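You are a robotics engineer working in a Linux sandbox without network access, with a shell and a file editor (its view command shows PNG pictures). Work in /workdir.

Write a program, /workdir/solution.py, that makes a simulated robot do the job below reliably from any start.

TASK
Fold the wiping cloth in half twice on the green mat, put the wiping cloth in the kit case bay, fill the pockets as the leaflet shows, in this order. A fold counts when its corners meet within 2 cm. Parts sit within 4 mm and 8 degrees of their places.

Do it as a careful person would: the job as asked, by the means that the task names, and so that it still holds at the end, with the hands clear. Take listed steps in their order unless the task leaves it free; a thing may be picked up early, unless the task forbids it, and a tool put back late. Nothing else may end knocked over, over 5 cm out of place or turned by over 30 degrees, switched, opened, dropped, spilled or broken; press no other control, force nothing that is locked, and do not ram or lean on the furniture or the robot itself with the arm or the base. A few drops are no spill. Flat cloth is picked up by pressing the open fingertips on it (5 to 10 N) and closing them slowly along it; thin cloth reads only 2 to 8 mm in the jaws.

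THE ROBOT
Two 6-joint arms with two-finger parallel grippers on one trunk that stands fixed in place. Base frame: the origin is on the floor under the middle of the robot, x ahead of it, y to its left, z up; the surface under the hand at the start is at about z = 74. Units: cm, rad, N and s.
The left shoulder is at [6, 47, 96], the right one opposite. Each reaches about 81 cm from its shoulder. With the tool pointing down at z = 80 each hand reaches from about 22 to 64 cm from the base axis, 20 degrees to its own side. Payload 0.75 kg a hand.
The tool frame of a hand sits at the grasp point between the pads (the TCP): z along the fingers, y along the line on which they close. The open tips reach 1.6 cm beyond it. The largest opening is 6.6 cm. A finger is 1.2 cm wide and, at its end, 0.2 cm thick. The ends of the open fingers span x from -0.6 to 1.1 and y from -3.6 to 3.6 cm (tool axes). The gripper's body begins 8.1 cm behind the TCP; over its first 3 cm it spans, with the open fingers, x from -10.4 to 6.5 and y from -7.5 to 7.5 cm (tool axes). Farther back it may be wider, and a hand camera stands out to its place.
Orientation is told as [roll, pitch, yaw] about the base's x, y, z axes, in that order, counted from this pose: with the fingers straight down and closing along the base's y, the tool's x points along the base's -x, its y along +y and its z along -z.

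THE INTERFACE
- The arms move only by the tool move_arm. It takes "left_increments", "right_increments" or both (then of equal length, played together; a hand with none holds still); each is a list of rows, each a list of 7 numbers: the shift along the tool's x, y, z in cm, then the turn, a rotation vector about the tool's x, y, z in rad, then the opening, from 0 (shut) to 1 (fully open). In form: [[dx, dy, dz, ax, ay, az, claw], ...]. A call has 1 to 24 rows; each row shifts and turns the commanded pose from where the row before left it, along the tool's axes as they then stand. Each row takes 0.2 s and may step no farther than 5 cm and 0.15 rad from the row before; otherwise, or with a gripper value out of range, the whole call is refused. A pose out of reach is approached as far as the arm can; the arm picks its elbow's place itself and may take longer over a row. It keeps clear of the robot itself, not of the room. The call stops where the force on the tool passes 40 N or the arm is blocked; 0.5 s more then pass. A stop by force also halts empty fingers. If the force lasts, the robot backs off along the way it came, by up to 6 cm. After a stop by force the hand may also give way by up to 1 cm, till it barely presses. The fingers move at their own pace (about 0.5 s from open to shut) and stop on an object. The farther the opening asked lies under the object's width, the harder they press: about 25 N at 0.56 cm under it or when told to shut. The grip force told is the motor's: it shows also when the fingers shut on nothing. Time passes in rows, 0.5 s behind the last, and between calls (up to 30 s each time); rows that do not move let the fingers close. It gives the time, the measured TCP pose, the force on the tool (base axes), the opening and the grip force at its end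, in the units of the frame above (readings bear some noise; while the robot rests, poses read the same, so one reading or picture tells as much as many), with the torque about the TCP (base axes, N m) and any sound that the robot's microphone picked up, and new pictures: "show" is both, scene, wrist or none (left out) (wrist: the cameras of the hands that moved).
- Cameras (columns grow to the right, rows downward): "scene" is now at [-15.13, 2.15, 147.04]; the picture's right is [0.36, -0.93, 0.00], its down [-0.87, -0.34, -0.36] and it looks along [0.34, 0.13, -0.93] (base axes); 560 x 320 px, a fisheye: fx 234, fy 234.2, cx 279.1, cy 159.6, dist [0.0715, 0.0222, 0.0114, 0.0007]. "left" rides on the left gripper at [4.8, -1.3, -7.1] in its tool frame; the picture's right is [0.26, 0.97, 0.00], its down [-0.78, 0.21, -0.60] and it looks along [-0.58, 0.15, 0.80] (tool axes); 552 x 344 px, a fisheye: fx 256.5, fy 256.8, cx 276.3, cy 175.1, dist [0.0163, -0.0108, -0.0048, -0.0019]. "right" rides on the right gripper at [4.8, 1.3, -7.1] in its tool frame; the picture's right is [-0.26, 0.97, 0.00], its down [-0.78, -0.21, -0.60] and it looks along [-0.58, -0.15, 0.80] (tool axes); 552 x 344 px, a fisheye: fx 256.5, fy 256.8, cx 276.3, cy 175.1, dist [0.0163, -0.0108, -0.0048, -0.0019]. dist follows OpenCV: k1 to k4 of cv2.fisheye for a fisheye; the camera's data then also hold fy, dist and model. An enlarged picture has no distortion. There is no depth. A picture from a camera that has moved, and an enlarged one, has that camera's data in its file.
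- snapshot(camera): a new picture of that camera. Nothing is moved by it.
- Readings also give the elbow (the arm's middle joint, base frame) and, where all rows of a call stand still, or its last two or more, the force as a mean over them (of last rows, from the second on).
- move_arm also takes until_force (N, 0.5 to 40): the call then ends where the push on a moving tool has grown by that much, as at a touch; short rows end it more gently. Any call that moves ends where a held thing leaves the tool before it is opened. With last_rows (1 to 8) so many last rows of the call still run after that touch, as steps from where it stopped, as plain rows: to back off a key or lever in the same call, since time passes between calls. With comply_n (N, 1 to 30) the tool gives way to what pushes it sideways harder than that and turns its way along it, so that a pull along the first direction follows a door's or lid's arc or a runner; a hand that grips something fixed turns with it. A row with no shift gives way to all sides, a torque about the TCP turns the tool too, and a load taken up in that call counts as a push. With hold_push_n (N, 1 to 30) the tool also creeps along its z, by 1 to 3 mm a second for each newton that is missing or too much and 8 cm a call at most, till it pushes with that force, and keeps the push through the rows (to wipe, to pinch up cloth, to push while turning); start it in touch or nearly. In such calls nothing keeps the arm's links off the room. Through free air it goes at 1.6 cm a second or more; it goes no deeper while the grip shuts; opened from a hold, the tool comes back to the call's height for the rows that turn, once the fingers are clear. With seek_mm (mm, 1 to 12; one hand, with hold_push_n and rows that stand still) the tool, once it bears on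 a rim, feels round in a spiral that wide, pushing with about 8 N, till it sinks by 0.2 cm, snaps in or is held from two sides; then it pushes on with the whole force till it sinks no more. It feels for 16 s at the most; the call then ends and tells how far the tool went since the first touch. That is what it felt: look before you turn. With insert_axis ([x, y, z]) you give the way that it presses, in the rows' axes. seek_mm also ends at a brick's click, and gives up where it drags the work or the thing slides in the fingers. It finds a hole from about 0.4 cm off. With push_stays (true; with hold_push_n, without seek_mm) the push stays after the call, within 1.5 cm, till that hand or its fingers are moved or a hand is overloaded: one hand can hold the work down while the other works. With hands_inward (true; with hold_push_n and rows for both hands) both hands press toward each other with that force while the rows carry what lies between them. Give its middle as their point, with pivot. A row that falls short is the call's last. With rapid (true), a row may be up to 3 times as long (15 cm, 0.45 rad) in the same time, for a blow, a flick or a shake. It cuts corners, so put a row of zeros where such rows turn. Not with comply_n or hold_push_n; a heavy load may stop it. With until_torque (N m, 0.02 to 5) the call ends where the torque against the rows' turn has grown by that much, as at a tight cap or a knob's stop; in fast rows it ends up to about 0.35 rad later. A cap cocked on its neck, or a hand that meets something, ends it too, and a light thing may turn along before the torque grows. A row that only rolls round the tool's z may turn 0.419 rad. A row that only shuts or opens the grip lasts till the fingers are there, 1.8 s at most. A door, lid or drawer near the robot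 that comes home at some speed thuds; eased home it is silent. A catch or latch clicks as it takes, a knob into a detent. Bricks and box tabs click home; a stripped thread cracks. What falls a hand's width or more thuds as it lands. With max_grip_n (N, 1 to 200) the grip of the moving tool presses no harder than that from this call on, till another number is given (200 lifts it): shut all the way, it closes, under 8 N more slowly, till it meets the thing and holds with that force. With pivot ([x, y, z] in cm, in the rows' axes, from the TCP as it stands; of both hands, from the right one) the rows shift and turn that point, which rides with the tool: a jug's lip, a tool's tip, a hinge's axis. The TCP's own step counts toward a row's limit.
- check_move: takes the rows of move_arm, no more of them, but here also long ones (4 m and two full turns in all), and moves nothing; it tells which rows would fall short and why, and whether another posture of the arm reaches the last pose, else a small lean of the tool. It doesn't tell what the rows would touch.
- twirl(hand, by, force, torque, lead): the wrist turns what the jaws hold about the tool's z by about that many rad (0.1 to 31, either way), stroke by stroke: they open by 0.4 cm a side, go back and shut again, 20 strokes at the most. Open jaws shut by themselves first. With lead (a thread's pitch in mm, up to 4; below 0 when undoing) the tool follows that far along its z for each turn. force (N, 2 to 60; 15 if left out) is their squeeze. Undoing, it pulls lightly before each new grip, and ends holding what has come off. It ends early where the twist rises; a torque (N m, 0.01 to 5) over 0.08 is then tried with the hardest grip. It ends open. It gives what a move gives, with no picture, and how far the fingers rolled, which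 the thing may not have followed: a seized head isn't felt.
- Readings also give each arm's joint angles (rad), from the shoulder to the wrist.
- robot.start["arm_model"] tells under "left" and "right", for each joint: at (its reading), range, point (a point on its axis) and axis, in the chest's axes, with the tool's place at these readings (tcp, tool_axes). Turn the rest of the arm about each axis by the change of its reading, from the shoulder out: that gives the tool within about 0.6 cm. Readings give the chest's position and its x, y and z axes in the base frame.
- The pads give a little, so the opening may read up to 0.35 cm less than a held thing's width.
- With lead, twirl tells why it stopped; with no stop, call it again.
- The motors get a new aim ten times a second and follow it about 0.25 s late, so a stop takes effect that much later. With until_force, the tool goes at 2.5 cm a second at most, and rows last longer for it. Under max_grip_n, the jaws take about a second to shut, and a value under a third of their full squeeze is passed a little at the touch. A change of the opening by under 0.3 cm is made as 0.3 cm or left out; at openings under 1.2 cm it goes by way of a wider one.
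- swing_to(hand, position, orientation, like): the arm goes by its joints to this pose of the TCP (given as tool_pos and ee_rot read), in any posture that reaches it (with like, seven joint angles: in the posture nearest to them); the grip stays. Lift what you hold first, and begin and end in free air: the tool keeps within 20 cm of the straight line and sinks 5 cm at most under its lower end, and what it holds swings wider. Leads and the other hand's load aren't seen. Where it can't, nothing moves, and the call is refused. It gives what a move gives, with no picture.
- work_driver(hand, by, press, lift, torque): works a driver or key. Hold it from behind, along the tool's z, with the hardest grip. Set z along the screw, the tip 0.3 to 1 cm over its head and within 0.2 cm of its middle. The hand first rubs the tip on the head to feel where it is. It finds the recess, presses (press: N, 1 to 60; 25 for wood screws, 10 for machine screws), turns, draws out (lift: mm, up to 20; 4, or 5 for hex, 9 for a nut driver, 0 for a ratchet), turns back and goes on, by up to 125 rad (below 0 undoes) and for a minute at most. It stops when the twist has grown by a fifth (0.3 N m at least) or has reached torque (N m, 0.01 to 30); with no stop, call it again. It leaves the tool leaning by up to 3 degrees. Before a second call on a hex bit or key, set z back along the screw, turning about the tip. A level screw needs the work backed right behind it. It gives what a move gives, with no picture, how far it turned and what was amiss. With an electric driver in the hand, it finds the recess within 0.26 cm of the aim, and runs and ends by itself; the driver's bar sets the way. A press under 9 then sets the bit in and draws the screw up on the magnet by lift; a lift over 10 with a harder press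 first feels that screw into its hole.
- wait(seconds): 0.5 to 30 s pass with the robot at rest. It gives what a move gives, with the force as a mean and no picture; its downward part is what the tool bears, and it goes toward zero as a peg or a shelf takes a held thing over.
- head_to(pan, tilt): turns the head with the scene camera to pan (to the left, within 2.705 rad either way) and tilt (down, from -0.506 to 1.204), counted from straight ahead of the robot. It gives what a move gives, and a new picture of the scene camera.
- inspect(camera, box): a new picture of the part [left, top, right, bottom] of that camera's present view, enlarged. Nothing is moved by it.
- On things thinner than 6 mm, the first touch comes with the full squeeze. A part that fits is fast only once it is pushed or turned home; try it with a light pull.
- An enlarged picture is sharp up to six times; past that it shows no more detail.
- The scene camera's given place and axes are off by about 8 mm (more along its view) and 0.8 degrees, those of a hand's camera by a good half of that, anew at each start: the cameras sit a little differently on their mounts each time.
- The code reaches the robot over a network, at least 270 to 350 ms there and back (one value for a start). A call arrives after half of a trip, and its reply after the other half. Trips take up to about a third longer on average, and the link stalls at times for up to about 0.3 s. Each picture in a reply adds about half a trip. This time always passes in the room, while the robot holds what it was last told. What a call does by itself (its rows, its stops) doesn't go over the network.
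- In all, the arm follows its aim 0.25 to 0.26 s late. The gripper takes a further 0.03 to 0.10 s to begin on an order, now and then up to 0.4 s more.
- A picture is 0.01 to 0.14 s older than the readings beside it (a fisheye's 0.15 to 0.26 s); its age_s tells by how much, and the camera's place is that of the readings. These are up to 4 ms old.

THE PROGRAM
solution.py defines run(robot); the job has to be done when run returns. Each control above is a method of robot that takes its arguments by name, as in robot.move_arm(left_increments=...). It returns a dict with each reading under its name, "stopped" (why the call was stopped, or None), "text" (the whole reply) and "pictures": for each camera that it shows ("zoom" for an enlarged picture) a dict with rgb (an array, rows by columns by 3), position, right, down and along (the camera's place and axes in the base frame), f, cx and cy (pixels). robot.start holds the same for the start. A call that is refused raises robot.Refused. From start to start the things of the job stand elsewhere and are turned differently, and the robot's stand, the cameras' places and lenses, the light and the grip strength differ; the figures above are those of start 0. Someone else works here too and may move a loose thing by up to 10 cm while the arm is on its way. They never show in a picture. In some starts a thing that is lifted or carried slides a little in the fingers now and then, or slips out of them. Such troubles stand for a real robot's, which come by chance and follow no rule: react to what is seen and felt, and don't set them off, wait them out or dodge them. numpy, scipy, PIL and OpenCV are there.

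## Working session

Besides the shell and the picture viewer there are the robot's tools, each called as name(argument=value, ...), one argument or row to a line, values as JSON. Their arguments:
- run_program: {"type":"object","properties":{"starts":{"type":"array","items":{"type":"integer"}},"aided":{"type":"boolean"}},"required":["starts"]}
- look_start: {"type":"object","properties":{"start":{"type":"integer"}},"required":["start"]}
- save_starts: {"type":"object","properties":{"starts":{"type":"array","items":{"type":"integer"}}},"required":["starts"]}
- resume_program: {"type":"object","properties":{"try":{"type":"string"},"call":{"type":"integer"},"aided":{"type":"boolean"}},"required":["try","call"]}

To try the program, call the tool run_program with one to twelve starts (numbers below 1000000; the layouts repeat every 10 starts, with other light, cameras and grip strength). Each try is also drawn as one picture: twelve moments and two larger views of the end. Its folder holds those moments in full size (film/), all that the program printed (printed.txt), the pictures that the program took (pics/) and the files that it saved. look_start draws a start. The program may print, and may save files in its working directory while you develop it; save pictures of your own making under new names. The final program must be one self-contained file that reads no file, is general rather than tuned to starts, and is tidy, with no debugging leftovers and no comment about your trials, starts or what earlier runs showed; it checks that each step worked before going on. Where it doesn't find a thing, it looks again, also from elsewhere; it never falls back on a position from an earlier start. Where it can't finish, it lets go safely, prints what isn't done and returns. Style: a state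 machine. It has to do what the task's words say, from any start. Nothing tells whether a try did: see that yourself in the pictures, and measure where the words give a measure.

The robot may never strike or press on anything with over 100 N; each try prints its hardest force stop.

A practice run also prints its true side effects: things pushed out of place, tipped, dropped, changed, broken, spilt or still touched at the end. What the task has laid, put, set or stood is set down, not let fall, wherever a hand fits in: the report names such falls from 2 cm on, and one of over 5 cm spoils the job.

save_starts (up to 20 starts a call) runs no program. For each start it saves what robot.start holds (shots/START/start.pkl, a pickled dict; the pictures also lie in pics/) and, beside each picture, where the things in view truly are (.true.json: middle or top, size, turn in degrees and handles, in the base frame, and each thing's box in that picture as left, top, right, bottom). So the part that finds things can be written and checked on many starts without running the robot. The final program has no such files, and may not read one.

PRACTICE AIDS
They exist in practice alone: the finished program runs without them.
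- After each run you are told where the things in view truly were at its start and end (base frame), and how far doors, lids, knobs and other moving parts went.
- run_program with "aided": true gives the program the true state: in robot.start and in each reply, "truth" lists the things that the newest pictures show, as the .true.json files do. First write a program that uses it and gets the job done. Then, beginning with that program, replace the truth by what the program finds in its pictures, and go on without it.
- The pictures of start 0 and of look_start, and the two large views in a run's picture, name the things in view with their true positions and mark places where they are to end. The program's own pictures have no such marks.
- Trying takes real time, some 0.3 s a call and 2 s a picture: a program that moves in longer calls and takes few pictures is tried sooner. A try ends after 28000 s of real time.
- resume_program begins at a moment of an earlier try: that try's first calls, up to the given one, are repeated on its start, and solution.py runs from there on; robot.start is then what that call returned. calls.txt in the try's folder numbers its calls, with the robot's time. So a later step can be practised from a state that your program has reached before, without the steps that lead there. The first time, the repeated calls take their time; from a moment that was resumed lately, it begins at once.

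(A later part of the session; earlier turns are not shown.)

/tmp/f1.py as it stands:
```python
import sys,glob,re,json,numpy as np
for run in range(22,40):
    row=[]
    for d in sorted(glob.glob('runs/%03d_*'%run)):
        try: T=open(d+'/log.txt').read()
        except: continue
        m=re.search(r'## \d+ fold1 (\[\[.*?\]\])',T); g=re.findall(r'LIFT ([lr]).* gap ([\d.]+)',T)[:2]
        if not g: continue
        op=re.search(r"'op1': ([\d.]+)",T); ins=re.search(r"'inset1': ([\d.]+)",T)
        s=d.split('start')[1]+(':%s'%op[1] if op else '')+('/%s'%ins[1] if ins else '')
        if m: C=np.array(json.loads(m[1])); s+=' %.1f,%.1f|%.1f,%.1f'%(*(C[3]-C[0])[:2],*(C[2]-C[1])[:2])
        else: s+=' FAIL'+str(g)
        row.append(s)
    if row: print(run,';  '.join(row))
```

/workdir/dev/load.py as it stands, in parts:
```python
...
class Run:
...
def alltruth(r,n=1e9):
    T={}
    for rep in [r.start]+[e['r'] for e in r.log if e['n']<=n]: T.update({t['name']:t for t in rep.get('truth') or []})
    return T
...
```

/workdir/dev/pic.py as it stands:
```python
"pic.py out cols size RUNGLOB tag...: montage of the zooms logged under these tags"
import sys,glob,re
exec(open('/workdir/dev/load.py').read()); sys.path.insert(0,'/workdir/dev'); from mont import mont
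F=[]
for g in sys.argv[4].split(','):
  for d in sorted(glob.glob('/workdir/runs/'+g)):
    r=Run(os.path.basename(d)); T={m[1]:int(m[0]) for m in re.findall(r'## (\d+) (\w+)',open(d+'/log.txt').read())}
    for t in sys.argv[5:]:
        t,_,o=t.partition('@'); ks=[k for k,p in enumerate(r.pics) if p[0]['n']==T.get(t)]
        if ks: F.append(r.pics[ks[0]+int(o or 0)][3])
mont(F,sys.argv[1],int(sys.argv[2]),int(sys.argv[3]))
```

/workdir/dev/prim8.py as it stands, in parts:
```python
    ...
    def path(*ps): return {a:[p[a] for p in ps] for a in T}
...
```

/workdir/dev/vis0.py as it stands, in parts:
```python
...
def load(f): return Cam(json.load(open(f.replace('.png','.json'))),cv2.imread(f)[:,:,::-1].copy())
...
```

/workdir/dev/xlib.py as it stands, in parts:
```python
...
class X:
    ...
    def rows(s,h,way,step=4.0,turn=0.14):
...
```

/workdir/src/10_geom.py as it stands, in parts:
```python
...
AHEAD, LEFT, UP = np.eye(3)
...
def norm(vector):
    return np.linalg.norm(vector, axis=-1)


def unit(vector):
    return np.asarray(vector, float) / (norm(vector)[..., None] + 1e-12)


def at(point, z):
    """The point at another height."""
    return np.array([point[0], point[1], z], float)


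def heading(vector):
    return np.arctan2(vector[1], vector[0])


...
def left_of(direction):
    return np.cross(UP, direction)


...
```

```bash
cd /workdir; cat dev/f1.py; ls runs | grep -E '^04[0-3]' | tr '\n' ' '; cat > dev/sh.py <<'E'
exec(open('/workdir/dev/load.py').read())
import ast
for d in sorted(glob.glob('/workdir/runs/'+sys.argv[1])):
    if not os.path.exists(d+'/log.txt'): continue
    L=open(d+'/log.txt').read().split('\n'); rows=[]
    for l in L:
        m=re.match(r'## (\d+) (\S+) (\[\[.*?\]\]) (\S+) (\S+)',l)
        if m: rows.append((m[2],np.array(ast.literal_eval(m[3]))))
    D=dict(rows)
    if 'bay' not in D: continue
    to=unit(at(D['bay'].mean(0)-D['rim3'].mean(0),0)) if 'rim3' in D else -LEFT
    print(os.path.basename(d), [l for l in L if l.startswith(('down ','under ','shut '))])
    on=False
    for t,C in rows:
        on|=t=='fold2'
        if on:
            e=(C-C[3]); print('   %-8s'%t,'along',(e@to).round(1)[[2,1,0]],'aside',(e@left_of(to)).round(1)[[2,1,0]],'z',(C[:,2]-74).round(1)[[3,2,1,0]],'c3',C[3][:2],'max %.1f'%norm(C[:,None]-C[None]).max())
E
python3 dev/sh.py '043*'
```

```text
def main(robot):
    rig=Rig(robot); mat=survey(rig); v=NO//10%100%12; Y=[12,5,5,6,6,5,6,10,5,5][NO%10]
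    F=dict(push=[[1.3,.6],[1.3,.6,.6],[1.3,.6,.6,.6]][v%3],inset=[3.5,4.5][v//3%2],flap=[3.7,4.2][v//6],hem=[3.2,2.4][v%2])
    T=dict(pin=5,saw=0,ramp=1.05,down=3)
    OPT.update(F,**T,under=3.3,spin=1,arm=12,leadin=2,spine=1.8,f1=7,op1=4.4,over=.1,bias=.01,slack=.2); note('VAR',F)
    c=first(rig,mat,Y); c=c and second(rig,c,mat)
    OPT['under']=2.8; c=c and third(rig,c)
040_start1 040_start106 040_start113 040_start12 040_start23 040_start30 040_start45 040_start56 040_start67 040_start78 040_start89 040_start92 041_start1 041_start106 041_start113 041_start12 041_start23 041_start30 041_start45 041_start56 041_start67 041_start78 041_start89 041_start92 042_start1 042_start104 042_start113 042_start12 042_start23 042_start30 042_start45 042_start56 042_start67 042_start78 042_start89 042_start92 043_start1 043_start104 043_start113 043_start12 043_start23 043_start30 043_start45 043_start56 043_start67 043_start78 043_start89 043_start92 043_start1 ['down [-1.42  0.04 74.34] [-4.6 -3.3  5.9]', 'under [ 2.66 -0.34 74.39]', 'shut [ 2.72  0.02 74.36] 0.63']
   fold2    along [ 0.7  0.4 -0.4] aside [1.9 0.8 0.9] z [0.2 0.2 0.6 0.1] c3 [53.9 -7.6] max 2.0
   twisted  along [-1.8 -0.7 -1. ] aside [ 0.9  0.5 -0.3] z [0.2 0.1 0.6 0.1] c3 [56.5  5.9] max 2.0
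   down3    along [-1.8 -0.7 -1. ] aside [ 1.   0.6 -0.3] z [0.2 0.1 0.6 0.1] c3 [56.5  5.8] max 2.1
   under3   along [-1.8 -0.7 -1. ] aside [ 1.   0.6 -0.3] z [0.2 0.1 0.6 0.1] c3 [56.5  5.8] max 2.1
   shut3    along [-1.8 -0.7 -1. ] aside [ 0.9  0.5 -0.3] z [0.2 0.1 0.6 0.1] c3 [56.5  5.8] max 2.1
   lift3    along [-2.  -0.7 -1. ] aside [ 1.   0.6 -0.3] z [0.2 0.1 0.6 0.1] c3 [55.3  3.9] max 2.2
   rim3     along [-2.3 -0.9 -1.2] aside [ 0.9  0.7 -0.3] z [0.2 0.1 0.4 0.1] c3 [ 54.9 -15.2] max 2.4
   half3    along [-1.  -0.8 -1. ] aside [ 0.8  0.5 -0. ] z [0.8 3.2 1.9 1.4] c3 [ 51.4 -26.3] max 2.7
   in3      along [-2.6 -1.  -1.3] aside [ 0.7  0.5 -0.1] z [0.6 0.6 1.  0.5] c3 [ 48.6 -35.4] max 2.7
   bay      along [-2.9 -1.3 -1.3] aside [0.8 0.7 0. ] z [0.7 0.6 1.  0.5] c3 [ 48.6 -35.2] max 3.0
043_start113 ['down [-1.41 -0.05 74.44] [-3.4 -5.3  7.8]', 'under [ 2.7   0.07 74.43]', 'shut [ 2.99  0.35 74.4 ] 0.87']
   fold2    along [ 0.6  0.2 -0.1] aside [0.7 0.2 0.8] z [0.2 0.4 0.6 0.1] c3 [54.5 -6.3] max 0.9
   twisted  along [-0.9 -0.3 -0.8] aside [ 0.5  0.1 -0.2] z [0.2 0.4 0.6 0.1] c3 [48.4  8.9] max 1.0
   down3    along [-0.8 -0.2 -0.7] aside [ 0.5  0.1 -0.2] z [0.2 0.4 0.6 0.1] c3 [48.4  8.9] max 1.0
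   under3   along [-0.9 -0.3 -0.8] aside [ 0.5  0.2 -0.2] z [0.2 0.4 0.6 0.1] c3 [48.4  8.8] max 1.0
   shut3    along [-0.9 -0.2 -0.8] aside [ 0.5  0.1 -0.1] z [0.2 0.4 0.6 0.1] c3 [48.4  8.8] max 1.0
   lift3    along [-0.9  0.3 -0.8] aside [ 0.6  0.2 -0.1] z [0.2 0.4 0.7 0.1] c3 [48.1  7.3] max 1.3
   rim3     along [-1.   0.4 -1. ] aside [ 0.6  0.4 -0.2] z [0.2 0.3 0.5 0.1] c3 [ 48.3 -13.4] max 1.6
   half3    along [-0.9  0.8  0. ] aside [ 0.5  0.7 -0.1] z [3.6 3.7 4.7 1.5] c3 [ 48.7 -21.4] max 3.4
   in3      along [-0.9  0.7 -1.2] aside [ 0.6  0.8 -0. ] z [0.7 0.9 1.2 0.5] c3 [ 47.7 -32. ] max 2.2
   bay      along [-0.9  0.7 -1.2] aside [ 0.6  0.8 -0.1] z [0.7 0.9 1.2 0.5] c3 [ 47.7 -31.8] max 2.2
043_start23 ['down [-1.3   0.06 74.47] [-2.  -1.6  5.8]', 'under [ 2.24 -0.42 74.5 ]', 'shut [ 2.7   0.29 74.49] 0.8']
   fold2    along [-0.1 -0.7 -0.3] aside [ 0.7 -1.   1. ] z [0.3 0.5 0.6 0.1] c3 [55.6 -7.2] max 2.1
   twisted  along [-0.7  1.3 -0.9] aside [-0.3 -0.6 -0.5] z [0.3 0.5 0.6 0.1] c3 [48.4 10. ] max 2.3
   down3    along [-0.7  1.3 -0.9] aside [-0.3 -0.6 -0.5] z [0.3 0.5 0.6 0.1] c3 [48.4  9.8] max 2.3
   under3   along [-0.7  1.3 -0.9] aside [-0.3 -0.6 -0.5] z [0.3 0.5 0.6 0.1] c3 [48.4  9.8] max 2.3
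   shut3    along [-0.7  1.2 -0.9] aside [-0.3 -0.6 -0.5] z [0.3 0.6 0.6 0.1] c3 [48.4  9.7] max 2.2
   lift3    along [-0.7  1.3 -0.9] aside [-0.2 -0.6 -0.4] z [0.3 0.6 0.6 0.1] c3 [48.2  7.9] max 2.3
   rim3     along [-0.9  1.  -1. ] aside [-0.1 -0.4 -0.3] z [0.2 0.4 1.  0.1] c3 [ 49.3 -13.4] max 2.2
   half3    along [-0.5  1.6 -1.1] aside [-0.1 -0.4 -0.1] z [4.2 4.9 4.  4.3] c3 [ 50.3 -24.5] max 2.7
   in3      along [-0.6  1.8 -1. ] aside [-0.1 -0.2 -0.3] z [0.7 1.  1.1 0.5] c3 [ 49.4 -32.4] max 2.9
   bay      along [-0.7  1.8 -1. ] aside [ 0.  -0.  -0.3] z [0.7 1.  1.1 0.5] c3 [ 49.3 -32.3] max 2.9
043_start30 ['down [-1.32  0.05 74.38] [-3.4 -5.2  8.2]', 'under [ 2.56 -0.11 74.35]', 'shut [ 2.85  0.47 74.57] 0.52']
   fold2    along [ 0.3 -0.2 -0.2] aside [1.1 0.3 1. ] z [0.2 0.4 0.6 0.1] c3 [52.5  0. ] max 1.2
   twisted  along [-1.2 -0.3 -1. ] aside [ 0.1 -0.3 -0.3] z [0.2 0.4 0.6 0.1] c3 [54.6 19. ] max 1.2
   down3    along [-1.2 -0.2 -1. ] aside [ 0.1 -0.2 -0.3] z [0.2 0.4 0.7 0.1] c3 [54.7 18.7] max 1.2
   under3   along [-1.2 -0.2 -1. ] aside [ 0.1 -0.2 -0.3] z [0.2 0.4 0.7 0.1] c3 [54.7 18.7] max 1.2
   shut3    along [-1.2 -0.2 -1. ] aside [ 0.1 -0.3 -0.3] z [0.2 0.4 0.7 0.1] c3 [54.7 18.6] max 1.2
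   lift3    along [-1.2 -0.3 -1. ] aside [ 0.2 -0.2 -0.2] z [0.2 0.4 0.6 0.1] c3 [54.2 16.5] max 1.3
   rim3     along [-1.4 -0.5 -0.9] aside [ 0.1 -0.3 -0.4] z [0.2 0.2 0.5 0.1] c3 [60.8 -2.2] max 1.4
   half3    along [-1.  -0.3 -0.9] aside [ 0.2 -0.4 -0.1] z [0.6 2.  1.4 0.5] c3 [ 60.7 -15. ] max 1.7
   in3      along [-1.6 -0.5 -1. ] aside [-0.1 -0.4 -0.2] z [0.6 0.7 1.  0.5] c3 [ 59.8 -24.1] max 1.6
   bay      along [-1.6 -0.4 -0.9] aside [ 0.  -0.3 -0.2] z [0.6 0.6 1.  0.5] c3 [ 59.8 -23.9] max 1.6
043_start45 ['down [-6.49  0.13 81.39] [2.3 0.6 1.8]', 'under [-2.19 -0.06 77.46]', 'shut [-1.48  1.02 75.19] 0.0']
   fold2    along [0. 0. 0.] aside [0. 0. 0.] z [0.1 0.8 0.1 0.1] c3 [53.6 -7.7] max 24.2
   twisted  along [0. 0. 0.] aside [0. 0. 0.] z [0.1 0.8 0.1 0.1] c3 [56.8  0.9] max 25.2
   down3    along [0. 0. 0.] aside [0. 0. 0.] z [0.1 0.8 0.1 0.1] c3 [57.2  0.7] max 25.4
   under3   along [0. 0. 0.] aside [0. 0. 0.] z [0.1 0.8 0.1 0.1] c3 [57.2  0.7] max 25.3
   shut3    along [0. 0. 0.] aside [0. 0. 0.] z [0.1 0.8 0.1 0.1] c3 [57.2  0.7] max 25.3
   lift3    along [0. 0. 0.] aside [0. 0. 0.] z [0.1 0.8 0.1 0.1] c3 [56.9  0.8] max 25.4
   rim3     along [0. 0. 0.] aside [0. 0. 0.] z [0.1 0.8 0.1 0.1] c3 [56.9  0.8] max 25.4
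   half3    along [0. 0. 0.] aside [0. 0. 0.] z [0.1 0.8 0.1 0.1] c3 [56.9  0.8] max 25.4
   in3      along [0. 0. 0.] aside [0. 0. 0.] z [0.1 0.8 0.1 0.1] c3 [56.9  0.8] max 25.4
   bay      along [0. 0. 0.] aside [0. 0. 0.] z [0.1 0.8 0.1 0.1] c3 [56.9  0.8] max 25.4
043_start67 ['down [-1.31 -0.11 74.21] [-3.7 -5.8  6.9]', 'under [ 2.24 -0.76 74.2 ]', 'shut [ 2.85 -0.41 74.42] 0.39']
   fold2    along [ 1.  -0.3  0. ] aside [0.4 0.1 1. ] z [0.3 0.6 2.  0.1] c3 [52.9 -4. ] max 2.1
   twisted  along [-0.7 -0.1 -1. ] aside [ 1.  -0.3 -0.3] z [0.3 0.6 2.  0.1] c3 [42.2 16.2] max 2.1
   down3    along [-0.7 -0.  -1. ] aside [ 1.  -0.2 -0.3] z [0.3 0.6 1.9 0.1] c3 [42.2 16.2] max 2.1
   under3   along [-0.6 -0.  -1. ] aside [ 0.9 -0.1 -0.3] z [0.3 0.5 1.8 0.1] c3 [42.2 16.2] max 2.0
   shut3    along [-0.7 -0.  -1. ] aside [ 1.  -0.4 -0.3] z [0.3 0.5 2.  0.1] c3 [42.1 16.1] max 2.1
   lift3    along [-0.9 -0.1 -1. ] aside [ 0.9 -0.3 -0.4] z [0.3 0.5 2.  0.1] c3 [40.9 15.3] max 2.1
   rim3     along [-1.  -0.7 -1.3] aside [ 0.9 -0.3 -0.3] z [0.2 0.4 1.9 0.1] c3 [36.6 -5.4] max 2.0
   half3    along [-0.8 -0.5  0.6] aside [1.  0.7 0.2] z [2.2 1.8 3.7 0.3] c3 [ 37.5 -13.8] max 3.6
   in3      along [-1.1  0.  -1.2] aside [1.1 0.3 0.5] z [0.7 0.8 2.2 0.5] c3 [ 38.2 -25.1] max 2.1
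   bay      along [-1.1  0.  -1.1] aside [1.1 0.4 0.4] z [0.7 0.8 2.1 0.5] c3 [ 38.2 -25. ] max 1.9
043_start92 ['down [-1.4  -0.06 74.29] [-2.9 -2.6  6.1]', 'under [ 2.19 -0.61 74.34]', 'shut [ 2.84 -0.01 74.31] 0.8']
   fold2    along [ 0.4 -1.6 -0.1] aside [ 0.6 -0.1  1. ] z [0.3 0.5 2.1 0.1] c3 [54.2 -8.1] max 2.7
   twisted  along [-0.7  0.3 -1. ] aside [ 0.5 -1.5 -0.2] z [0.3 0.5 2.1 0.1] c3 [51.4 12. ] max 2.7
   down3    along [-0.7  0.3 -1. ] aside [ 0.5 -1.4 -0.1] z [0.3 0.5 2.1 0.1] c3 [51.4 11.9] max 2.7
   under3   along [-0.7  0.3 -1. ] aside [ 0.5 -1.4 -0.2] z [0.3 0.5 2.1 0.1] c3 [51.4 11.9] max 2.7
   shut3    along [-0.6  0.3 -0.9] aside [ 0.3 -1.5 -0.2] z [0.3 0.5 2.1 0.1] c3 [51.5 11.9] max 2.7
   lift3    along [-0.7  0.3 -1. ] aside [ 0.4 -1.5 -0.2] z [0.3 0.5 2.1 0.1] c3 [51.3 10.1] max 2.7
   rim3     along [-0.8 -0.7 -1.1] aside [ 0.4 -1.5 -0.2] z [0.2 0.2 1.8 0.1] c3 [51.5 -9.8] max 2.4
   half3    along [-0.7  0.2 -1.2] aside [ 0.6 -1.1 -0.1] z [0.7 1.  2.4 0.5] c3 [ 52.7 -21.7] max 2.6
   in3      along [-0.8  0.7 -1.3] aside [ 0.5 -0.8 -0.1] z [0.7 0.9 2.4 0.5] c3 [ 52.7 -29.3] max 2.9
   bay      along [-0.8  0.8 -1.3] aside [ 0.5 -0.6 -0.1] z [0.7 0.9 2.4 0.5] c3 [ 52.7 -29.3] max 2.8
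```

```bash
cd /workdir; for f in dev/old_cloth_0*.py; do echo "== $f"; grep -A1 -E '^def ' $f | grep -iE -B1 'bay' ; done; ls runs | cut -d_ -f1 | uniq -c | tr '\n' ' '; for r in 03[1-9] 04[0-2]; do grep -H MISS3 runs/${r}_*/log.txt | cut -c1-200; done
```

```text
== dev/old_cloth_031.py
--
def draw_into_bay(rig, cloth, bay, entry, half):
== dev/old_cloth_032.py
--
def draw_into_bay(rig, cloth, bay, entry, half):
== dev/old_cloth_033.py
--
def draw_into_bay(rig, cloth, bay, entry, half):
== dev/old_cloth_034.py
--
def draw_into_bay(rig, cloth, bay, entry, half):
== dev/old_cloth_035.py
--
def draw_into_bay(rig, cloth, bay, entry, half):
== dev/old_cloth_037.py
--
def draw_into_bay(rig, cloth, bay, entry, half):
== dev/old_cloth_039.py
--
def draw_into_bay(rig, cloth, bay, entry, half):
== dev/old_cloth_041.py
--
def draw_into_bay(rig, cloth, bay, entry, half):
== dev/old_cloth_043.py
--
def draw_into_bay(rig, cloth, bay, entry, half):
      1 002       3 003       3 004       6 005       6 006      12 007       9 008       8 009       8 010       8 011       8 012      12 013       8 014       8 015       8 016       8 017       1 018       1 019       8 020      10 021      12 022      12 023      12 024       1 025       1 026       1 027      12 028      12 029      12 030      12 031      12 032      12 033      12 034      12 035      12 036      12 037      12 038      12 039      12 040      12 041      12 042      12 043      12 044      10 045 runs/031_start600/log.txt:MISS3 [[-2.3, -0.5, 1.6], [-0.0, -0.1, 0.5], [0.0, 0.1, 0.7], [-1.1, -1.2, 2.5]] pairs [1.7 0.4 2.6 2.5] diag [2.6 2.5] xy 2.4 0.27 case [0. 0. 0.]
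runs/031_start611/log.txt:MISS3 [[-3.5, 0.8, 2.5], [-0.2, 0.0, 0.5], [0.2, -0.0, 0.6], [0.3, 0.7, 0.8]] pairs [4.3 0.4 4.  0.7] diag [4.3 0.9] xy 3.9 0.27 case [0. 0. 0.]
runs/031_start622/log.txt:MISS3 [[-5.8, 2.4, 0.6], [-0.7, 0.2, 0.5], [0.7, -0.2, 0.6], [-0.7, -0.0, 0.9]] pairs [5.7 1.5 5.5 1.4] diag [7.1 0.5] xy 7.1 0.31 case [0. 0. 0.]
runs/031_start633/log.txt:MISS3 [[-0.9, -1.0, 2.2], [-0.6, 0.1, 0.5], [0.6, -0.0, 0.5], [1.7, -1.2, 1.0]] pairs [2.9 1.2 2.  1.7] diag [2.5 2.7] xy 2.6 0.26 case [0. 0. 0.]
runs/031_start645/log.txt:MISS3 [[-2.3, -0.1, 2.6], [-0.0, -0.0, 0.5], [0.0, 0.0, 0.7], [-1.5, -0.7, 2.6]] pairs [1.1 0.2 3.1 2.5] diag [3.  2.6] xy 2.3 0.27 case [-0.3 -1.3  0. ]
runs/031_start656/log.txt:MISS3 [[-2.6, 1.0, 2.4], [-0.0, -0.1, 0.5], [0.0, 0.1, 0.7], [0.6, -0.4, 0.9]] pairs [3.8 0.2 3.3 0.7] diag [3.3 0.8] xy 3.4 0.26 case [0. 0. 0.]
runs/031_start667/log.txt:MISS3 [[-1.1, 1.9, 0.9], [-0.2, 0.0, 0.5], [0.2, -0.0, 0.7], [-0.5, -0.1, 2.1]] pairs [2.4 0.4 2.1 1.6] diag [2.3 1.6] xy 2.3 0.28 case [0. 0. 0.]
runs/031_start678/log.txt:MISS3 [[-1.1, 0.2, 2.5], [-0.1, -0.1, 0.5], [0.1, 0.1, 0.7], [0.5, 0.7, 0.8]] pairs [2.4 0.4 2.2 0.7] diag [2.2 1. ] xy 1.6 0.26 case [-0.1 -0.1  0. ]
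runs/031_start689/log.txt:MISS3 [[-1.6, 0.6, 2.0], [-0.0, 0.0, 0.5], [0.0, -0.0, 0.6], [-0.9, -0.3, 2.1]] pairs [1.1 0.1 2.3 1.8] diag [2.3 1.9] xy 1.8 0.27 case [0. 0. 0.]
runs/031_start690/log.txt:MISS3 [[-4.0, 0.9, 2.0], [-0.1, -0.1, 0.5], [0.1, 0.1, 0.7], [-2.1, 0.8, 1.0]] pairs [2.1 0.3 4.4 2.3] diag [4.4 2.3] xy 4.2 0.3 case [0. 0. 0.]
runs/031_start701/log.txt:MISS3 [[-1.2, -0.4, 3.5], [-0.3, 0.0, 0.5], [0.3, -0.0, 0.6], [1.9, -2.9, 1.9]] pairs [4.3 0.5 3.2 3.6] diag [3.3 3.9] xy 3.9 0.27 case [0. 0. 0.]
runs/031_start713/log.txt:MISS3 [[-2.8, 1.6, 2.1], [-0.5, 0.0, 0.5], [0.5, -0.0, 0.5], [1.4, 0.4, 0.6]] pairs [4.6 1.1 3.2 0.9] diag [4.1 1.9] xy 4.4 0.29 case [0. 0. 0.]
runs/032_start743/log.txt:MISS3 [[2.4, -1.9, 0.5], [4.0, 4.8, 2.6], [-5.1, 1.3, 0.5], [-1.3, -4.2, 0.5]] pairs [ 4.4 10.   7.2  6.7] diag [ 8.2 10.7] xy 10.4 0.32 case [ 0.  -1.3  0. ]
runs/032_start755/log.txt:MISS3 [[7.2, 2.1, 0.1], [0.7, 3.8, 0.1], [-6.8, -2.8, 0.4], [-1.0, -3.0, 0.1]] pairs [ 9.6 10.   6.7  5.8] diag [14.8  7. ] xy 14.8 0.33 case [-0.8 -1.8  0. ]
runs/032_start766/log.txt:MISS3 [[4.7, 5.0, 0.5], [2.1, 4.4, 0.8], [-5.2, -5.8, 0.5], [-1.6, -3.6, 0.5]] pairs [10.7 12.5  2.7  4.2] diag [14.6  8.8] xy 14.6 0.31 case [-1.4  2.1  0. ]
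runs/032_start777/log.txt:MISS3 [[1.0, 1.7, 0.9], [0.1, 3.9, 1.6], [1.1, -2.3, 0.6], [-2.2, -3.3, 0.6]] pairs [6.  6.4 2.5 3.4] diag [4.  7.7] xy 7.6 0.31 case [-0.2 -1.1  0. ]
runs/032_start799/log.txt:MISS3 [[3.5, 2.4, 0.5], [-0.4, 0.2, 0.5], [-3.0, -2.6, 0.5], [-0.1, -0.0, 0.7]] pairs [4.4 3.9 4.5 3.9] diag [8.3 0.4] xy 8.3 0.3 case [ 0.7 -1.   0. ]
runs/032_start811/log.txt:MISS3 [[5.6, 6.6, 0.1], [-0.4, 7.9, 0.3], [-2.0, -6.7, 0.2], [-3.2, -7.7, 0.1]] pairs [16.7 14.7  6.2  1.5] diag [15.3 15.8] xy 16.7 0.35 case [-2.  0.  0.]
runs/032_start822/log.txt:MISS3 [[4.5, 2.0, 0.1], [-0.7, 5.4, 0.3], [-4.9, -5.8, 0.1], [1.1, -1.6, 0.1]] pairs [ 5.  11.9  6.2  7.3] diag [12.2  7.1] xy 12.2 0.31 case [ 0.3 -0.5  0. ]
runs/032_start833/log.txt:MISS3 [[0.6, 1.4, 0.9], [0.2, 2.5, 1.5], [1.6, -1.9, 0.5], [-2.4, -2.1, 0.7]] pairs [4.6 4.7 1.3 4. ] diag [3.5 5.3] xy 5.3 0.26 case [ 0.  -1.1  0. ]
runs/033_start1/log.txt:MISS3 [[-2.9, 0.5, 0.5], [1.7, 0.0, 1.3], [1.2, 0.3, 0.8], [-0.0, -0.9, 0.5]] pairs [3.2 0.7 4.6 1.8] diag [4.1 2.1] xy 4.6 0.29 case [0. 0. 0.]
runs/033_start101/log.txt:MISS3 [[-2.6, 0.6, 0.5], [0.9, 0.7, 0.9], [-0.3, 0.9, 0.8], [2.1, -2.1, 0.6]] pairs [5.4 1.2 3.5 3.8] diag [2.4 3. ] xy 5.4 0.29 case [0. 0. 0.]
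runs/033_start12/log.txt:MISS3 [[-5.0, 8.6, 1.0], [11.9, 7.9, 1.3], [-3.3, -7.8, 0.7], [-3.6, -8.8, 0.6]] pairs [17.4 21.8 16.9  1. ] diag [16.5 22.8] xy 22.8 0.33 case [0. 0. 0.]
runs/033_start23/log.txt:MISS3 [[-5.6, 4.6, 0.5], [3.5, -0.9, 0.8], [1.2, -1.6, 0.7], [0.9, -2.1, 0.5]] pairs [ 9.3  2.4 10.7  0.7] diag [9.3 3. ] xy 10.7 0.32 case [0. 0. 0.]
runs/033_start45/log.txt:MISS3 [[-8.9, 3.3, 0.1], [2.4, 11.8, 1.0], [2.6, -7.3, 0.1], [3.9, -7.8, 0.1]] pairs [16.9 19.1 14.1  1.4] diag [15.6 19.7] xy 19.6 0.37 case [-0.4 -1.2  0. ]
runs/033_start56/log.txt:MISS3 [[-5.4, 0.3, 0.1], [0.6, 9.7, 3.0], [0.4, -5.3, 0.1], [4.4, -4.7, 0.1]] pairs [11.  15.3 11.5  4. ] diag [ 8.1 15.1] xy 15.0 0.22 case [  7.5 -15.9   0. ]
runs/033_start67/log.txt:MISS3 [[-6.5, 5.5, 0.3], [3.1, -0.6, 0.4], [2.3, -2.5, 0.2], [1.1, -2.4, 0.1]] pairs [11.   2.1 11.3  1.2] diag [11.9  2.7] xy 11.9 0.26 case [  7.  -16.6   0. ]
runs/033_start78/log.txt:MISS3 [[-6.3, 8.6, 0.1], [9.7, 2.0, 0.6], [-1.8, -5.0, 0.3], [-1.6, -5.6, 0.1]] pairs [15.  13.4 17.3  0.7] diag [14.3 13.6] xy 17.3 0.29 case [  4.1 -20.    0. ]
runs/033_start89/log.txt:MISS3 [[-3.9, 0.6, 1.0], [-0.5, 1.9, 0.9], [-0.5, 1.3, 1.9], [5.0, -3.8, 2.7]] pairs [10.   1.2  3.7  7.5] diag [3.6 8.1] xy 9.9 0.33 case [0. 0. 0.]
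runs/033_start94/log.txt:MISS3 [[-2.2, 0.9, 0.5], [0.4, 1.9, 0.7], [0.1, 0.1, 0.6], [1.7, -2.9, 0.8]] pairs [5.5 1.8 2.7 3.4] diag [2.5 5. ] xy 5.5 0.3 case [0. 0. 0.]
runs/034_start1/log.txt:MISS3 [[-4.7, -2.1, 0.5], [-4.4, -4.2, 0.5], [7.7, 3.1, 2.1], [1.4, 3.2, 0.7]] pairs [ 8.  14.2  2.1  6.5] diag [13.5  9.4] xy 14.1 0.32 case [0. 0. 0.]
runs/034_start101/log.txt:MISS3 [[-1.8, -0.3, 0.5], [0.9, -0.2, 0.7], [0.7, 0.0, 0.5], [0.2, 0.5, 0.7]] pairs [2.1 0.4 2.8 0.7] diag [2.6 1. ] xy 2.8 0.28 case [0. 0. 0.]
runs/034_start113/log.txt:MISS3 [[-1.9, 1.4, 0.5], [-0.6, -0.2, 0.9], [4.1, -1.9, 0.5], [-1.5, 0.6, 2.0]] pairs [1.7 5.  2.  6.3] diag [6.8 1.6] xy 6.8 0.22 case [0. 0. 0.]
runs/034_start23/log.txt:MISS3 [[-2.8, -0.5, 0.5], [0.9, -0.2, 0.7], [1.0, -0.3, 0.5], [0.9, 1.1, 0.5]] pairs [4.  0.2 3.7 1.4] diag [3.8 1.3] xy 4.0 0.31 case [0. 0. 0.]
runs/034_start30/log.txt:MISS3 [[-7.4, 1.8, 1.7], [-5.8, -10.2, 4.7], [9.7, 6.3, 0.8], [3.5, 2.1, 0.5]] pairs [11.  22.9 12.4  7.5] diag [17.7 15.9] xy 22.6 0.38 case [0. 0. 0.]
runs/034_start45/log.txt:MISS3 [[-3.9, -2.3, 0.5], [0.9, 0.1, 0.5], [2.7, 2.3, 0.7], [0.4, -0.1, 0.6]] pairs [4.8 2.9 5.3 3.3] diag [8.  0.5] xy 8.0 0.28 case [-0.2 -1.8  0. ]
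runs/034_start56/log.txt:MISS3 [[-4.5, -0.4, 0.5], [1.8, -1.1, 0.5], [3.1, 0.2, 0.5], [-0.4, 1.3, 0.5]] pairs [4.4 1.8 6.4 3.7] diag [7.6 3.3] xy 7.6 0.27 case [0. 0. 0.]
runs/034_start67/log.txt:MISS3 [[-2.4, -1.0, 0.5], [1.1, 0.4, 0.9], [2.0, 1.0, 0.5], [-0.7, -0.4, 0.8]] pairs [1.8 1.1 3.8 3. ] diag [4.8 2. ] xy 4.8 0.27 case [0. 0. 0.]
runs/034_start78/log.txt:MISS3 [[-3.4, 1.6, 0.5], [4.8, 0.1, 0.5], [1.8, -2.9, 1.1], [-3.1, 1.2, 0.7]] pairs [0.5 4.3 8.3 6.4] diag [6.9 7.9] xy 8.3 0.27 case [-0.3 -0.4  0. ]
runs/034_start89/log.txt:MISS3 [[-2.2, 0.0, 0.5], [1.2, -0.1, 0.7], [1.1, 0.4, 0.5], [-0.1, -0.4, 0.9]] pairs [2.1 0.6 3.4 1.5] diag [3.3 1.4] xy 3.4 0.28 case [0. 0. 0.]
```

```bash
cd /workdir; python3 dev/pic.py view/a.png 6 330 '043_start113,043_start30,043_start23' under3 shut3 lift3 rim3 half3 bay; python3 - <<'E'
exec(open('/workdir/dev/load.py').read())
r=Run('043_start30'); print(alltruth(r)['wiping cloth']); print(r.start.keys())
E
```

```text
{'name': 'wiping cloth', 'centre': [51.8, -30.3, 75.1], 'corners': [[59.7, -38.2, 75.0], [59.9, -22.3, 74.6], [46.0, -21.3, 75.4], [43.8, -36.7, 76.7]], 'top_z': 77.7, 'own_corners': [[59.6, -23.0, 74.5], [59.5, -23.5, 75.0], [59.9, -22.3, 74.6], [59.8, -23.9, 74.6]], 'lies_open': 0.27}
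dict_keys(['stopped', 'text', 't', 'left_tool_pos', 'left_ee_rot', 'left_force', 'left_torque', 'left_finger_gap', 'left_grip_force', 'left_joint angles', 'left_elbow', 'right_tool_pos', 'right_ee_rot', 'right_force', 'right_torque', 'right_finger_gap', 'right_grip_force', 'right_joint angles', 'right_elbow', 'chest position', 'chest axes', 'head pan, tilt', 'truth', 'pictures', 'arm_model'])
```

View /workdir/view/a.png

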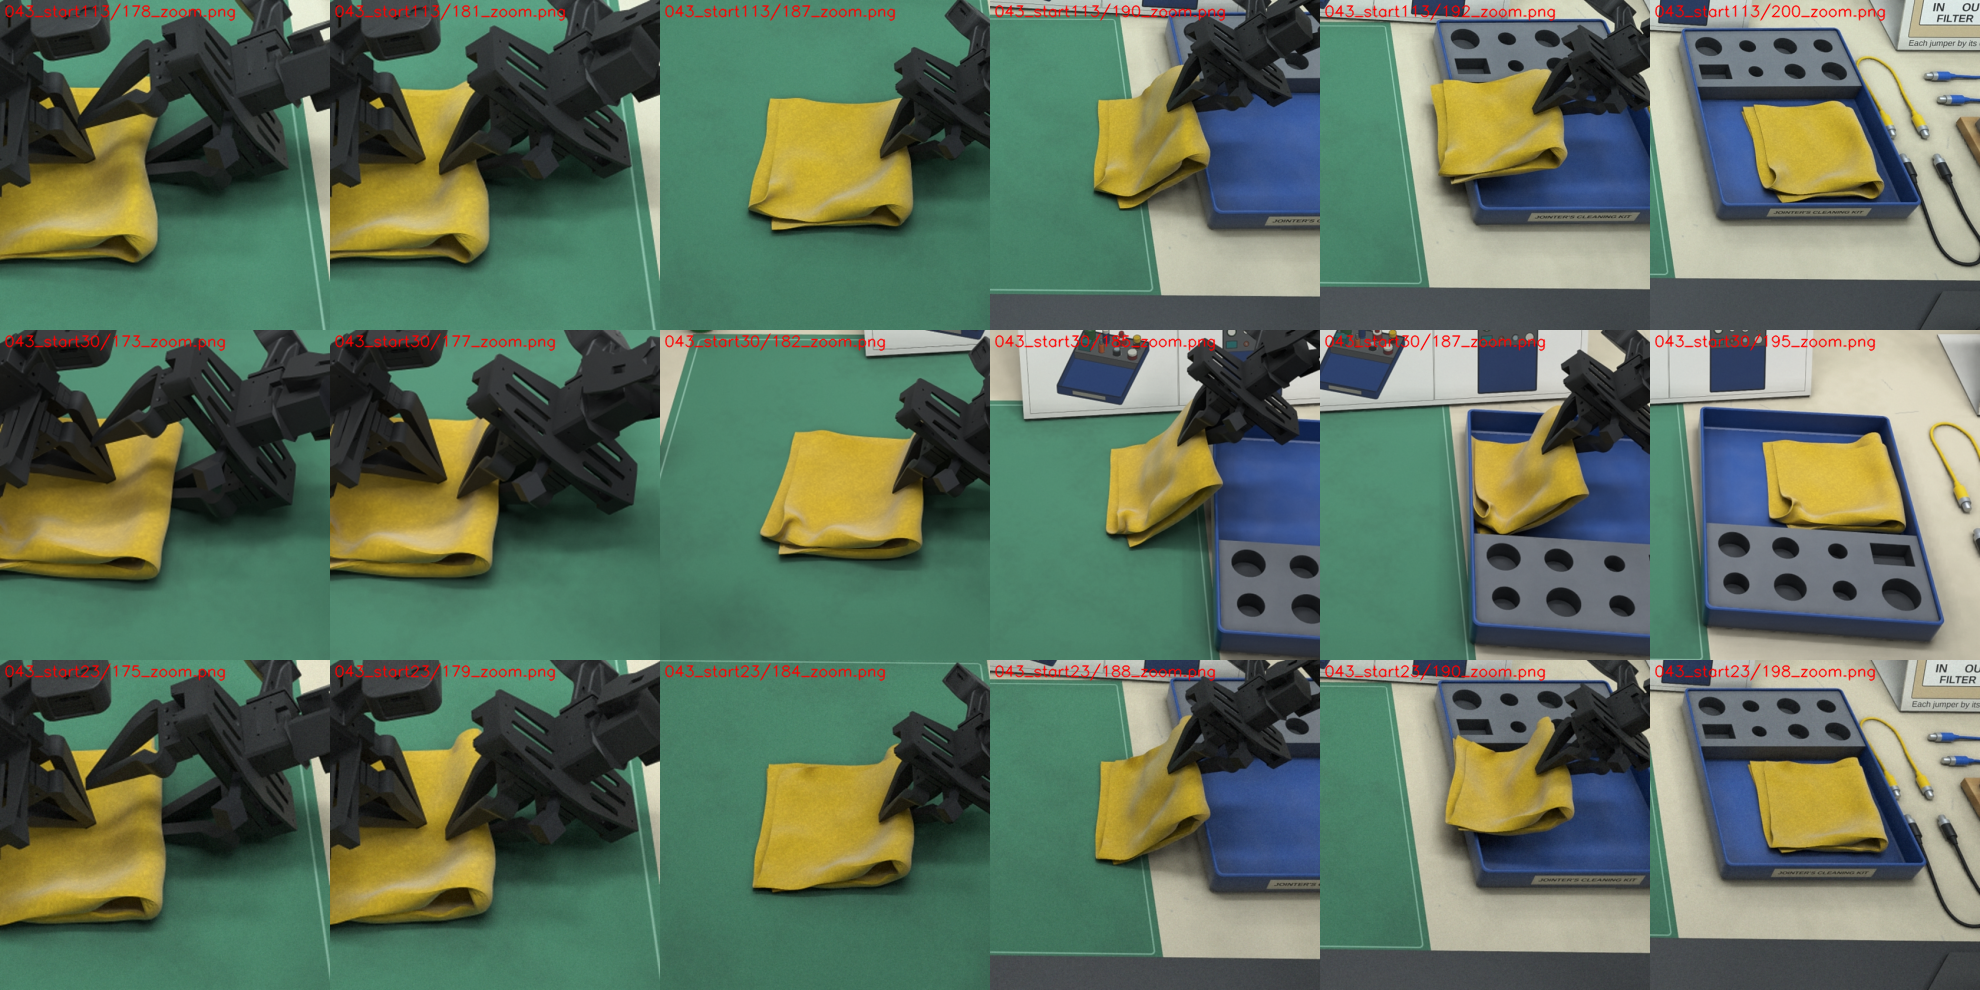

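```bash
cd /workdir; cat > dev/sh1.py <<'E'
exec(open('/workdir/dev/load.py').read())
import ast
A=[]
for g in sys.argv[1:]:
  for d in sorted(glob.glob('/workdir/runs/'+g)):
    if not os.path.exists(d+'/log.txt'): continue
    L=open(d+'/log.txt').read().split('\n'); D={}
    for l in L:
        m=re.match(r'## (\d+) (\S+) (\[\[.*?\]\]) (\S+) (\S+)',l)
        if m: D[m[2]]=np.array(ast.literal_eval(m[3]))
    if 'turned' not in D: continue
    S=D['start']; u=unit(S[1]-S[0]+S[2]-S[3]); v=S[3]-S[0]+S[2]-S[1]; s=v@u/2
    out=[s]
    for t in ('fold1','turned'):
        C=D[t]; u=unit(at(C[0]-C[1]+C[3]-C[2],0)); w=-left_of(u)
        out+=[(C[0]-C[3])@u,(C[0]-C[3])@w,(C[1]-C[2])@u,(C[1]-C[2])@w]
    A.append(out); print(os.path.basename(d),np.round(out,1),np.degrees(heading(S[3]-S[0])).round(0))
A=np.array(A); print(np.median(A,0), 1.48*np.median(abs(A-np.median(A,0)),0))
E
python3 dev/sh1.py '041*' '042*' '043*'
```

```text
041_start1 [ 0.6  0.9 -0.1  0.6 -0.1  0.9 -0.2  0.9 -0.2] 4.0
041_start106 [ 0.6  0.7 -0.2  0.7 -0.4  0.8 -0.3  0.7 -0.5] 6.0
041_start113 [ 0.6  0.6 -0.1  0.5 -0.4  0.7 -0.2  0.5 -0.4] -5.0
041_start12 [ 0.6  0.7  0.   0.5 -0.2  0.7 -0.1  0.7 -0.3] 6.0
041_start23 [ 0.6  0.9 -0.5  0.8  0.3  1.  -0.5  0.9  0.2] -5.0
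041_start30 [ 0.7  0.7 -0.2  0.6 -0.6  0.8 -0.2  0.7 -0.5] 4.0
041_start45 [ 0.7  0.7 -0.2  0.4 -0.4  0.8 -0.3  0.7 -0.4] -0.0
041_start56 [ 0.6  0.5 -0.2  0.5 -1.1  0.7 -0.3  0.4 -1.1] 6.0
041_start67 [ 0.7  0.9 -0.3  0.9 -0.2  1.  -0.4  0.8 -0.3] 4.0
041_start78 [ 0.6  0.8 -0.1  0.4 -0.2  0.8 -0.1  0.8 -0.3] 4.0
041_start89 [ 0.6  0.6 -0.1  0.5 -0.5  0.7 -0.2  0.5 -0.6] -8.0
041_start92 [ 0.6  0.9 -0.3  0.8 -0.2  1.  -0.3  0.9 -0.2] 6.0
042_start1 [ 0.6  0.8 -0.1  0.5 -0.1  0.9 -0.1  0.7 -0.1] 4.0
042_start104 [ 0.6  1.3 -0.3  0.8 -0.7  1.4 -0.8  1.4 -0.6] 7.0
042_start113 [ 0.6  0.7 -0.1  0.6 -0.3  0.7 -0.1  0.6 -0.3] -5.0
042_start12 [ 0.6  0.8 -0.   0.7 -0.3  0.9 -0.2  0.8 -0.3] 6.0
042_start23 [ 0.6 -0.5  0.2  1.2 -6.  -0.3  0.1  0.2 -5.9] -5.0
042_start30 [ 0.7  0.9 -0.4  0.3 -0.9  0.9 -0.5  0.9 -0.7] 4.0
042_start45 [ 0.7  0.6 -0.4  0.4 -0.5  0.7 -0.4  0.6 -0.5] -0.0
042_start56 [ 0.6  0.7 -0.1  0.5 -0.5  0.7 -0.2  0.7 -0.5] 6.0
042_start67 [ 0.7  0.9 -0.1  0.8 -0.2  0.9 -0.3  0.9 -0.3] 4.0
042_start78 [ 0.6  0.9 -0.1  0.6 -0.1  1.  -0.2  1.  -0.2] 4.0
042_start89 [ 0.6  0.7 -0.1  0.6 -0.1  0.8 -0.1  0.7 -0.1] -8.0
042_start92 [ 0.6  2.1 -0.3  2.   2.6  2.2 -0.4  1.9  2.5] 6.0
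043_start1 [ 0.6  0.9 -0.3  0.6 -0.1  0.9 -0.4  0.8  0. ] 4.0
043_start104 [ 0.6  1.6 -0.4  0.7 -0.5  1.5 -0.5  1.7 -0.2] 7.0
043_start113 [ 0.6  0.7 -0.2  0.6 -0.3  0.8 -0.2  0.7 -0.3] -5.0
043_start12 [ 0.6  0.7  0.   0.4 -0.2  0.9 -0.1  0.8 -0.2] 6.0
043_start23 [ 0.6  0.9 -0.5  0.7 -0.1  0.9 -0.5  0.7 -0.1] -5.0
043_start30 [ 0.7  0.8 -0.2  0.6 -0.4  0.9 -0.3  0.8 -0.4] 4.0
043_start45 [ 0.7  0.5 -0.3  0.4 -0.9  0.7 -0.4  0.3 -0.9] -0.0
043_start56 [ 0.6  0.5 -0.2  0.4 -1.3  0.6 -0.3  0.4 -1.2] 6.0
043_start67 [ 0.7  0.9 -0.1  0.7 -0.2  0.9 -0.2  0.8 -0.2] 4.0
043_start78 [ 0.6  0.8 -0.2  0.5 -0.3  0.9 -0.2  0.9 -0.2] 4.0
043_start89 [ 0.6  0.6 -0.1  0.4 -0.4  0.7 -0.2  0.7 -0.4] -8.0
043_start92 [ 0.6  1.  -0.2  0.6 -0.3  1.1 -0.3  1.2 -0.2] 6.0
[ 0.61  0.8  -0.2   0.6  -0.3   0.88 -0.26  0.75 -0.3 ] [0.02 0.15 0.15 0.15 0.28 0.16 0.12 0.19 0.17]
```

```bash
cd /workdir; cat > dev/sh2.py <<'E'
exec(open('/workdir/dev/load.py').read())
import ast
for g in sys.argv[1:]:
  for d in sorted(glob.glob('/workdir/runs/'+g)):
    if not os.path.exists(d+'/log.txt'): continue
    L=open(d+'/log.txt').read().split('\n'); D={}
    for l in L:
        m=re.match(r'## (\d+) (\S+) (\[\[.*?\]\]) (\S+) (\S+)',l)
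        if m: D[m[2]]=np.array(ast.literal_eval(m[3]))
    ev=[l[:110] for l in L if '!!' in l]
    if 'lift1' not in D: continue
    S=D['start']; a=unit(S[3]-S[0]+S[2]-S[1]); Q=D['lift1']
    gaps=[l.split('gap')[1].split()[0] for l in L if ' LIFT ' in l][:2]
    e=[(Q[0]+Q[3]-S[0]-S[3])@a/2,(Q[1]+Q[2]-S[1]-S[2])@a/2]
    f=[np.nan]*2
    if 'fold1' in D:
        C=D['fold1']; u=unit(at(C[0]-C[1]+C[3]-C[2],0)); w=-left_of(u); f=[(C[0]-C[3])@w,(C[1]-C[2])@w]
    flag=not (abs(np.array(f)+.3).max()<.7)
    if flag or any('left the' in x for x in ev): print(os.path.basename(d),'lift',np.round(e,1),'fold',np.round(f,1),gaps,ev[:3])
    else: print('   ',os.path.basename(d),np.round(e,1),np.round(f,1),gaps)
E
python3 dev/sh2.py '03[5-9]*' '04[0-4]*' > /tmp/o.txt; grep -v '^    ' /tmp/o.txt; grep '^    ' /tmp/o.txt | tail -25; wc -l /tmp/o.txt
```

```text
043_start56 lift [-1.3 -1.4] fold [-0.2 -1.3] ['0.24', '0.24'] []
    043_start1 [-1.3 -1.8] [-0.3 -0.1] ['0.3', '0.22']
    043_start104 [-1.3 -0.9] [-0.4 -0.5] ['0.27', '0.23']
    043_start113 [-1.2 -1.5] [-0.2 -0.3] ['0.31', '0.25']
    043_start12 [-1.3 -1.8] [ 0.  -0.2] ['0.23', '0.23']
    043_start23 [-1.4 -2. ] [-0.5 -0.1] ['0.22', '0.22']
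    043_start30 [-1.5 -1.6] [-0.2 -0.4] ['0.29', '0.29']
    043_start45 [-0.9 -1.7] [-0.3 -0.9] ['0.29', '0.22']
    043_start67 [-1.4 -1.7] [-0.1 -0.2] ['0.23', '0.27']
    043_start78 [-1.5 -1.6] [-0.2 -0.3] ['0.23', '0.21']
    043_start89 [-1.1 -1.4] [-0.1 -0.4] ['0.22', '0.19']
    043_start92 [-1.2 -1.5] [-0.2 -0.3] ['0.3', '0.28']
12 /tmp/o.txt
```

```bash
cd /workdir; head -12 runs/042_start23/log.txt | cut -c1-220; head -12 runs/042_start92/log.txt | cut -c1-220; sed -n 1,45p runs/042_start23/calls.txt | cut -c1-200; grep -c "left the tool" runs/0[34]*/log.txt | grep -v ':0'
```

```text
mat [42.85  5.02 -0.86] 0.6258333333333334 0.995 rise 0.052049399251458926 dq [-1.44 -0.51  0.62  3.08  0.19 -1.15] [-3.07 -1.35  1.06  7.05  2.64  1.92]
VAR {'pin2': 0, 'flap': 2.4, 'under': 3.4, 'hem': 3.2}
## 23 start [[24.3, 23.9, 74.1], [22.4, -8.4, 74.1], [54.5, -10.9, 74.1], [56.5, 21.3, 74.1]] 1.0 74.3 pairs [32.3 32.2 32.4 32.3] diag [46.1 45.2] xy 46.1
seen [38.67  6.13  0.  ] 33.76599884033203 32.94703674316406 1031.58
30 LIFT l [38.81 20.78 80.76] tilt [-2.3  1.1] F [ 1.6 -4.2 -3.3] Tx -0.17 gap 0.22 28.8
30 LIFT r [36.43 -8.02 79.97] tilt [-2.5 -2.1] F [-0.8  1.6 -2.5] Tx 0.06 gap 0.22 29.5
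## 39 fold1 [[51.2, 22.0, 74.1], [46.6, -8.2, 74.1], [52.5, -9.7, 74.1], [51.0, 22.5, 74.2]] 0.53 75.8 pairs [ 0.5  6.1 30.5 32.2] diag [31.7 31. ] xy 32.2
MISS1 [-0.2  0.5] [ 5.9 -1.5]
## 49 turned [[59.3, -1.2, 74.1], [28.2, 3.6, 74.1], [27.7, -2.3, 74.1], [59.6, -1.1, 74.3]] 0.53 75.8 pairs [ 0.4  5.9 31.5 31.9] diag [31.6 31.8] xy 31.9
MISS1 [0.3 0.1] [-0.5 -5.9] len 31.5 31.9 0.0
## 62 arch [[59.3, -1.2, 74.1], [28.7, 3.2, 74.1], [31.2, -2.5, 74.1], [59.6, -1.1, 74.3]] 0.51 76.4 pairs [ 0.4  6.2 30.9 28.4] diag [28.1 31.2] xy 31.2
## 65 under [[59.3, -1.2, 74.1], [28.8, 3.2, 74.1], [31.3, -2.4, 75.0], [59.6, -1.1, 74.3]] 0.51 76.1 pairs [ 0.4  6.2 30.8 28.3] diag [28.  31.1] xy 31.1
mat [48.42  0.27  0.53] 0.465 0.78 rise 0.039630015893922226 dq [ 0.88  0.04 -0.3  -1.33  2.14  2.76] [ 1.17 -0.4   0.77 -3.09 -1.77 -5.44]
VAR {'pin2': 1, 'flap': 3.0, 'under': 3.0, 'hem': 2.4}
## 23 start [[28.0, 17.2, 74.1], [31.8, -14.9, 74.1], [63.9, -11.7, 74.1], [60.1, 20.4, 74.1]] 1.0 74.3 pairs [32.3 32.3 32.3 32.3] diag [46.1 45.2] xy 46.1
seen [46.06  2.73  0.  ] 33.60382080078125 32.90504837036133 1022.805
30 LIFT l [42.97 16.96 80.32] tilt [-2.7  0.7] F [ 0.8 -5.3 -3. ] Tx -0.17 gap 0.29 4.9
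30 LIFT r [ 46.17 -10.68  79.83] tilt [-3.2 -1.3] F [-1.7  6.  -2.8] Tx 0.15 gap 0.24 22.4
## 39 fold1 [[51.0, 19.9, 74.1], [50.4, -12.5, 74.1], [47.7, -14.3, 74.1], [51.2, 17.8, 74.2]] 0.53 75.6 pairs [ 2.1  3.2 32.4 32.3] diag [34.4 30.3] xy 34.4
MISS1 [ 0.2 -2.1] [-2.7 -1.8]
## 49 turned [[60.2, -3.6, 74.1], [28.2, -3.8, 74.1], [26.4, -1.2, 74.1], [58.0, -3.9, 74.2]] 0.52 75.6 pairs [ 2.2  3.2 32.  31.7] diag [33.9 29.8] xy 33.9
MISS1 [-2.2 -0.3] [-1.8  2.6] len 32.0 31.7 0.0
## 62 arch [[62.3, -2.8, 74.1], [32.4, -4.3, 74.1], [30.6, -2.3, 74.5], [60.1, -3.2, 74.2]] 0.52 75.9 pairs [ 2.2  2.7 29.9 29.5] diag [31.7 27.7] xy 31.7
## 65 under [[62.3, -2.8, 74.1], [34.0, -4.1, 74.1], [30.6, -2.3, 74.1], [60.1, -3.2, 74.2]] 0.51 76.7 pairs [ 2.2  3.8 28.3 29.5] diag [31.7 26.1] xy 31.7
1 2.5 s move_arm
2 4.0 s head_to
3 4.5 s inspect
4 8.0 s move_arm
5 8.3 s snapshot
6 8.8 s snapshot
7 10.9 s move_arm
8 11.2 s snapshot
9 11.6 s snapshot
10 14.6 s move_arm
11 14.9 s snapshot
12 15.3 s snapshot
13 19.7 s move_arm
14 20.0 s snapshot
15 20.4 s snapshot
16 23.0 s move_arm
17 23.3 s snapshot
18 23.7 s snapshot
19 26.3 s move_arm
20 26.6 s snapshot
21 27.0 s snapshot
22 30.9 s move_arm
23 31.2 s inspect
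24 34.6 s move_arm
25 36.2 s move_arm
26 37.8 s move_arm
27 39.4 s move_arm
28 41.8 s move_arm
29 55.4 s move_arm
30 57.4 s move_arm
31 59.8 s move_arm
32 62.8 s move_arm
33 68.4 s move_arm
34 70.2 s move_arm
35 71.6 s move_arm
36 74.6 s move_arm
37 76.2 s move_arm
38 78.4 s move_arm
39 78.7 s inspect
40 82.3 s move_arm
41 83.9 s move_arm
42 85.5 s move_arm
43 87.1 s move_arm
44 89.5 s move_arm
45 94.2 s move_arm
runs/032_start743/log.txt:1
runs/033_start112/log.txt:1
runs/034_start101/log.txt:1
runs/034_start78/log.txt:1
runs/036_start45/log.txt:1
runs/037_start113/log.txt:1
runs/037_start67/log.txt:1
runs/037_start78/log.txt:1
runs/039_start12/log.txt:1
runs/039_start30/log.txt:1
runs/039_start92/log.txt:1
```

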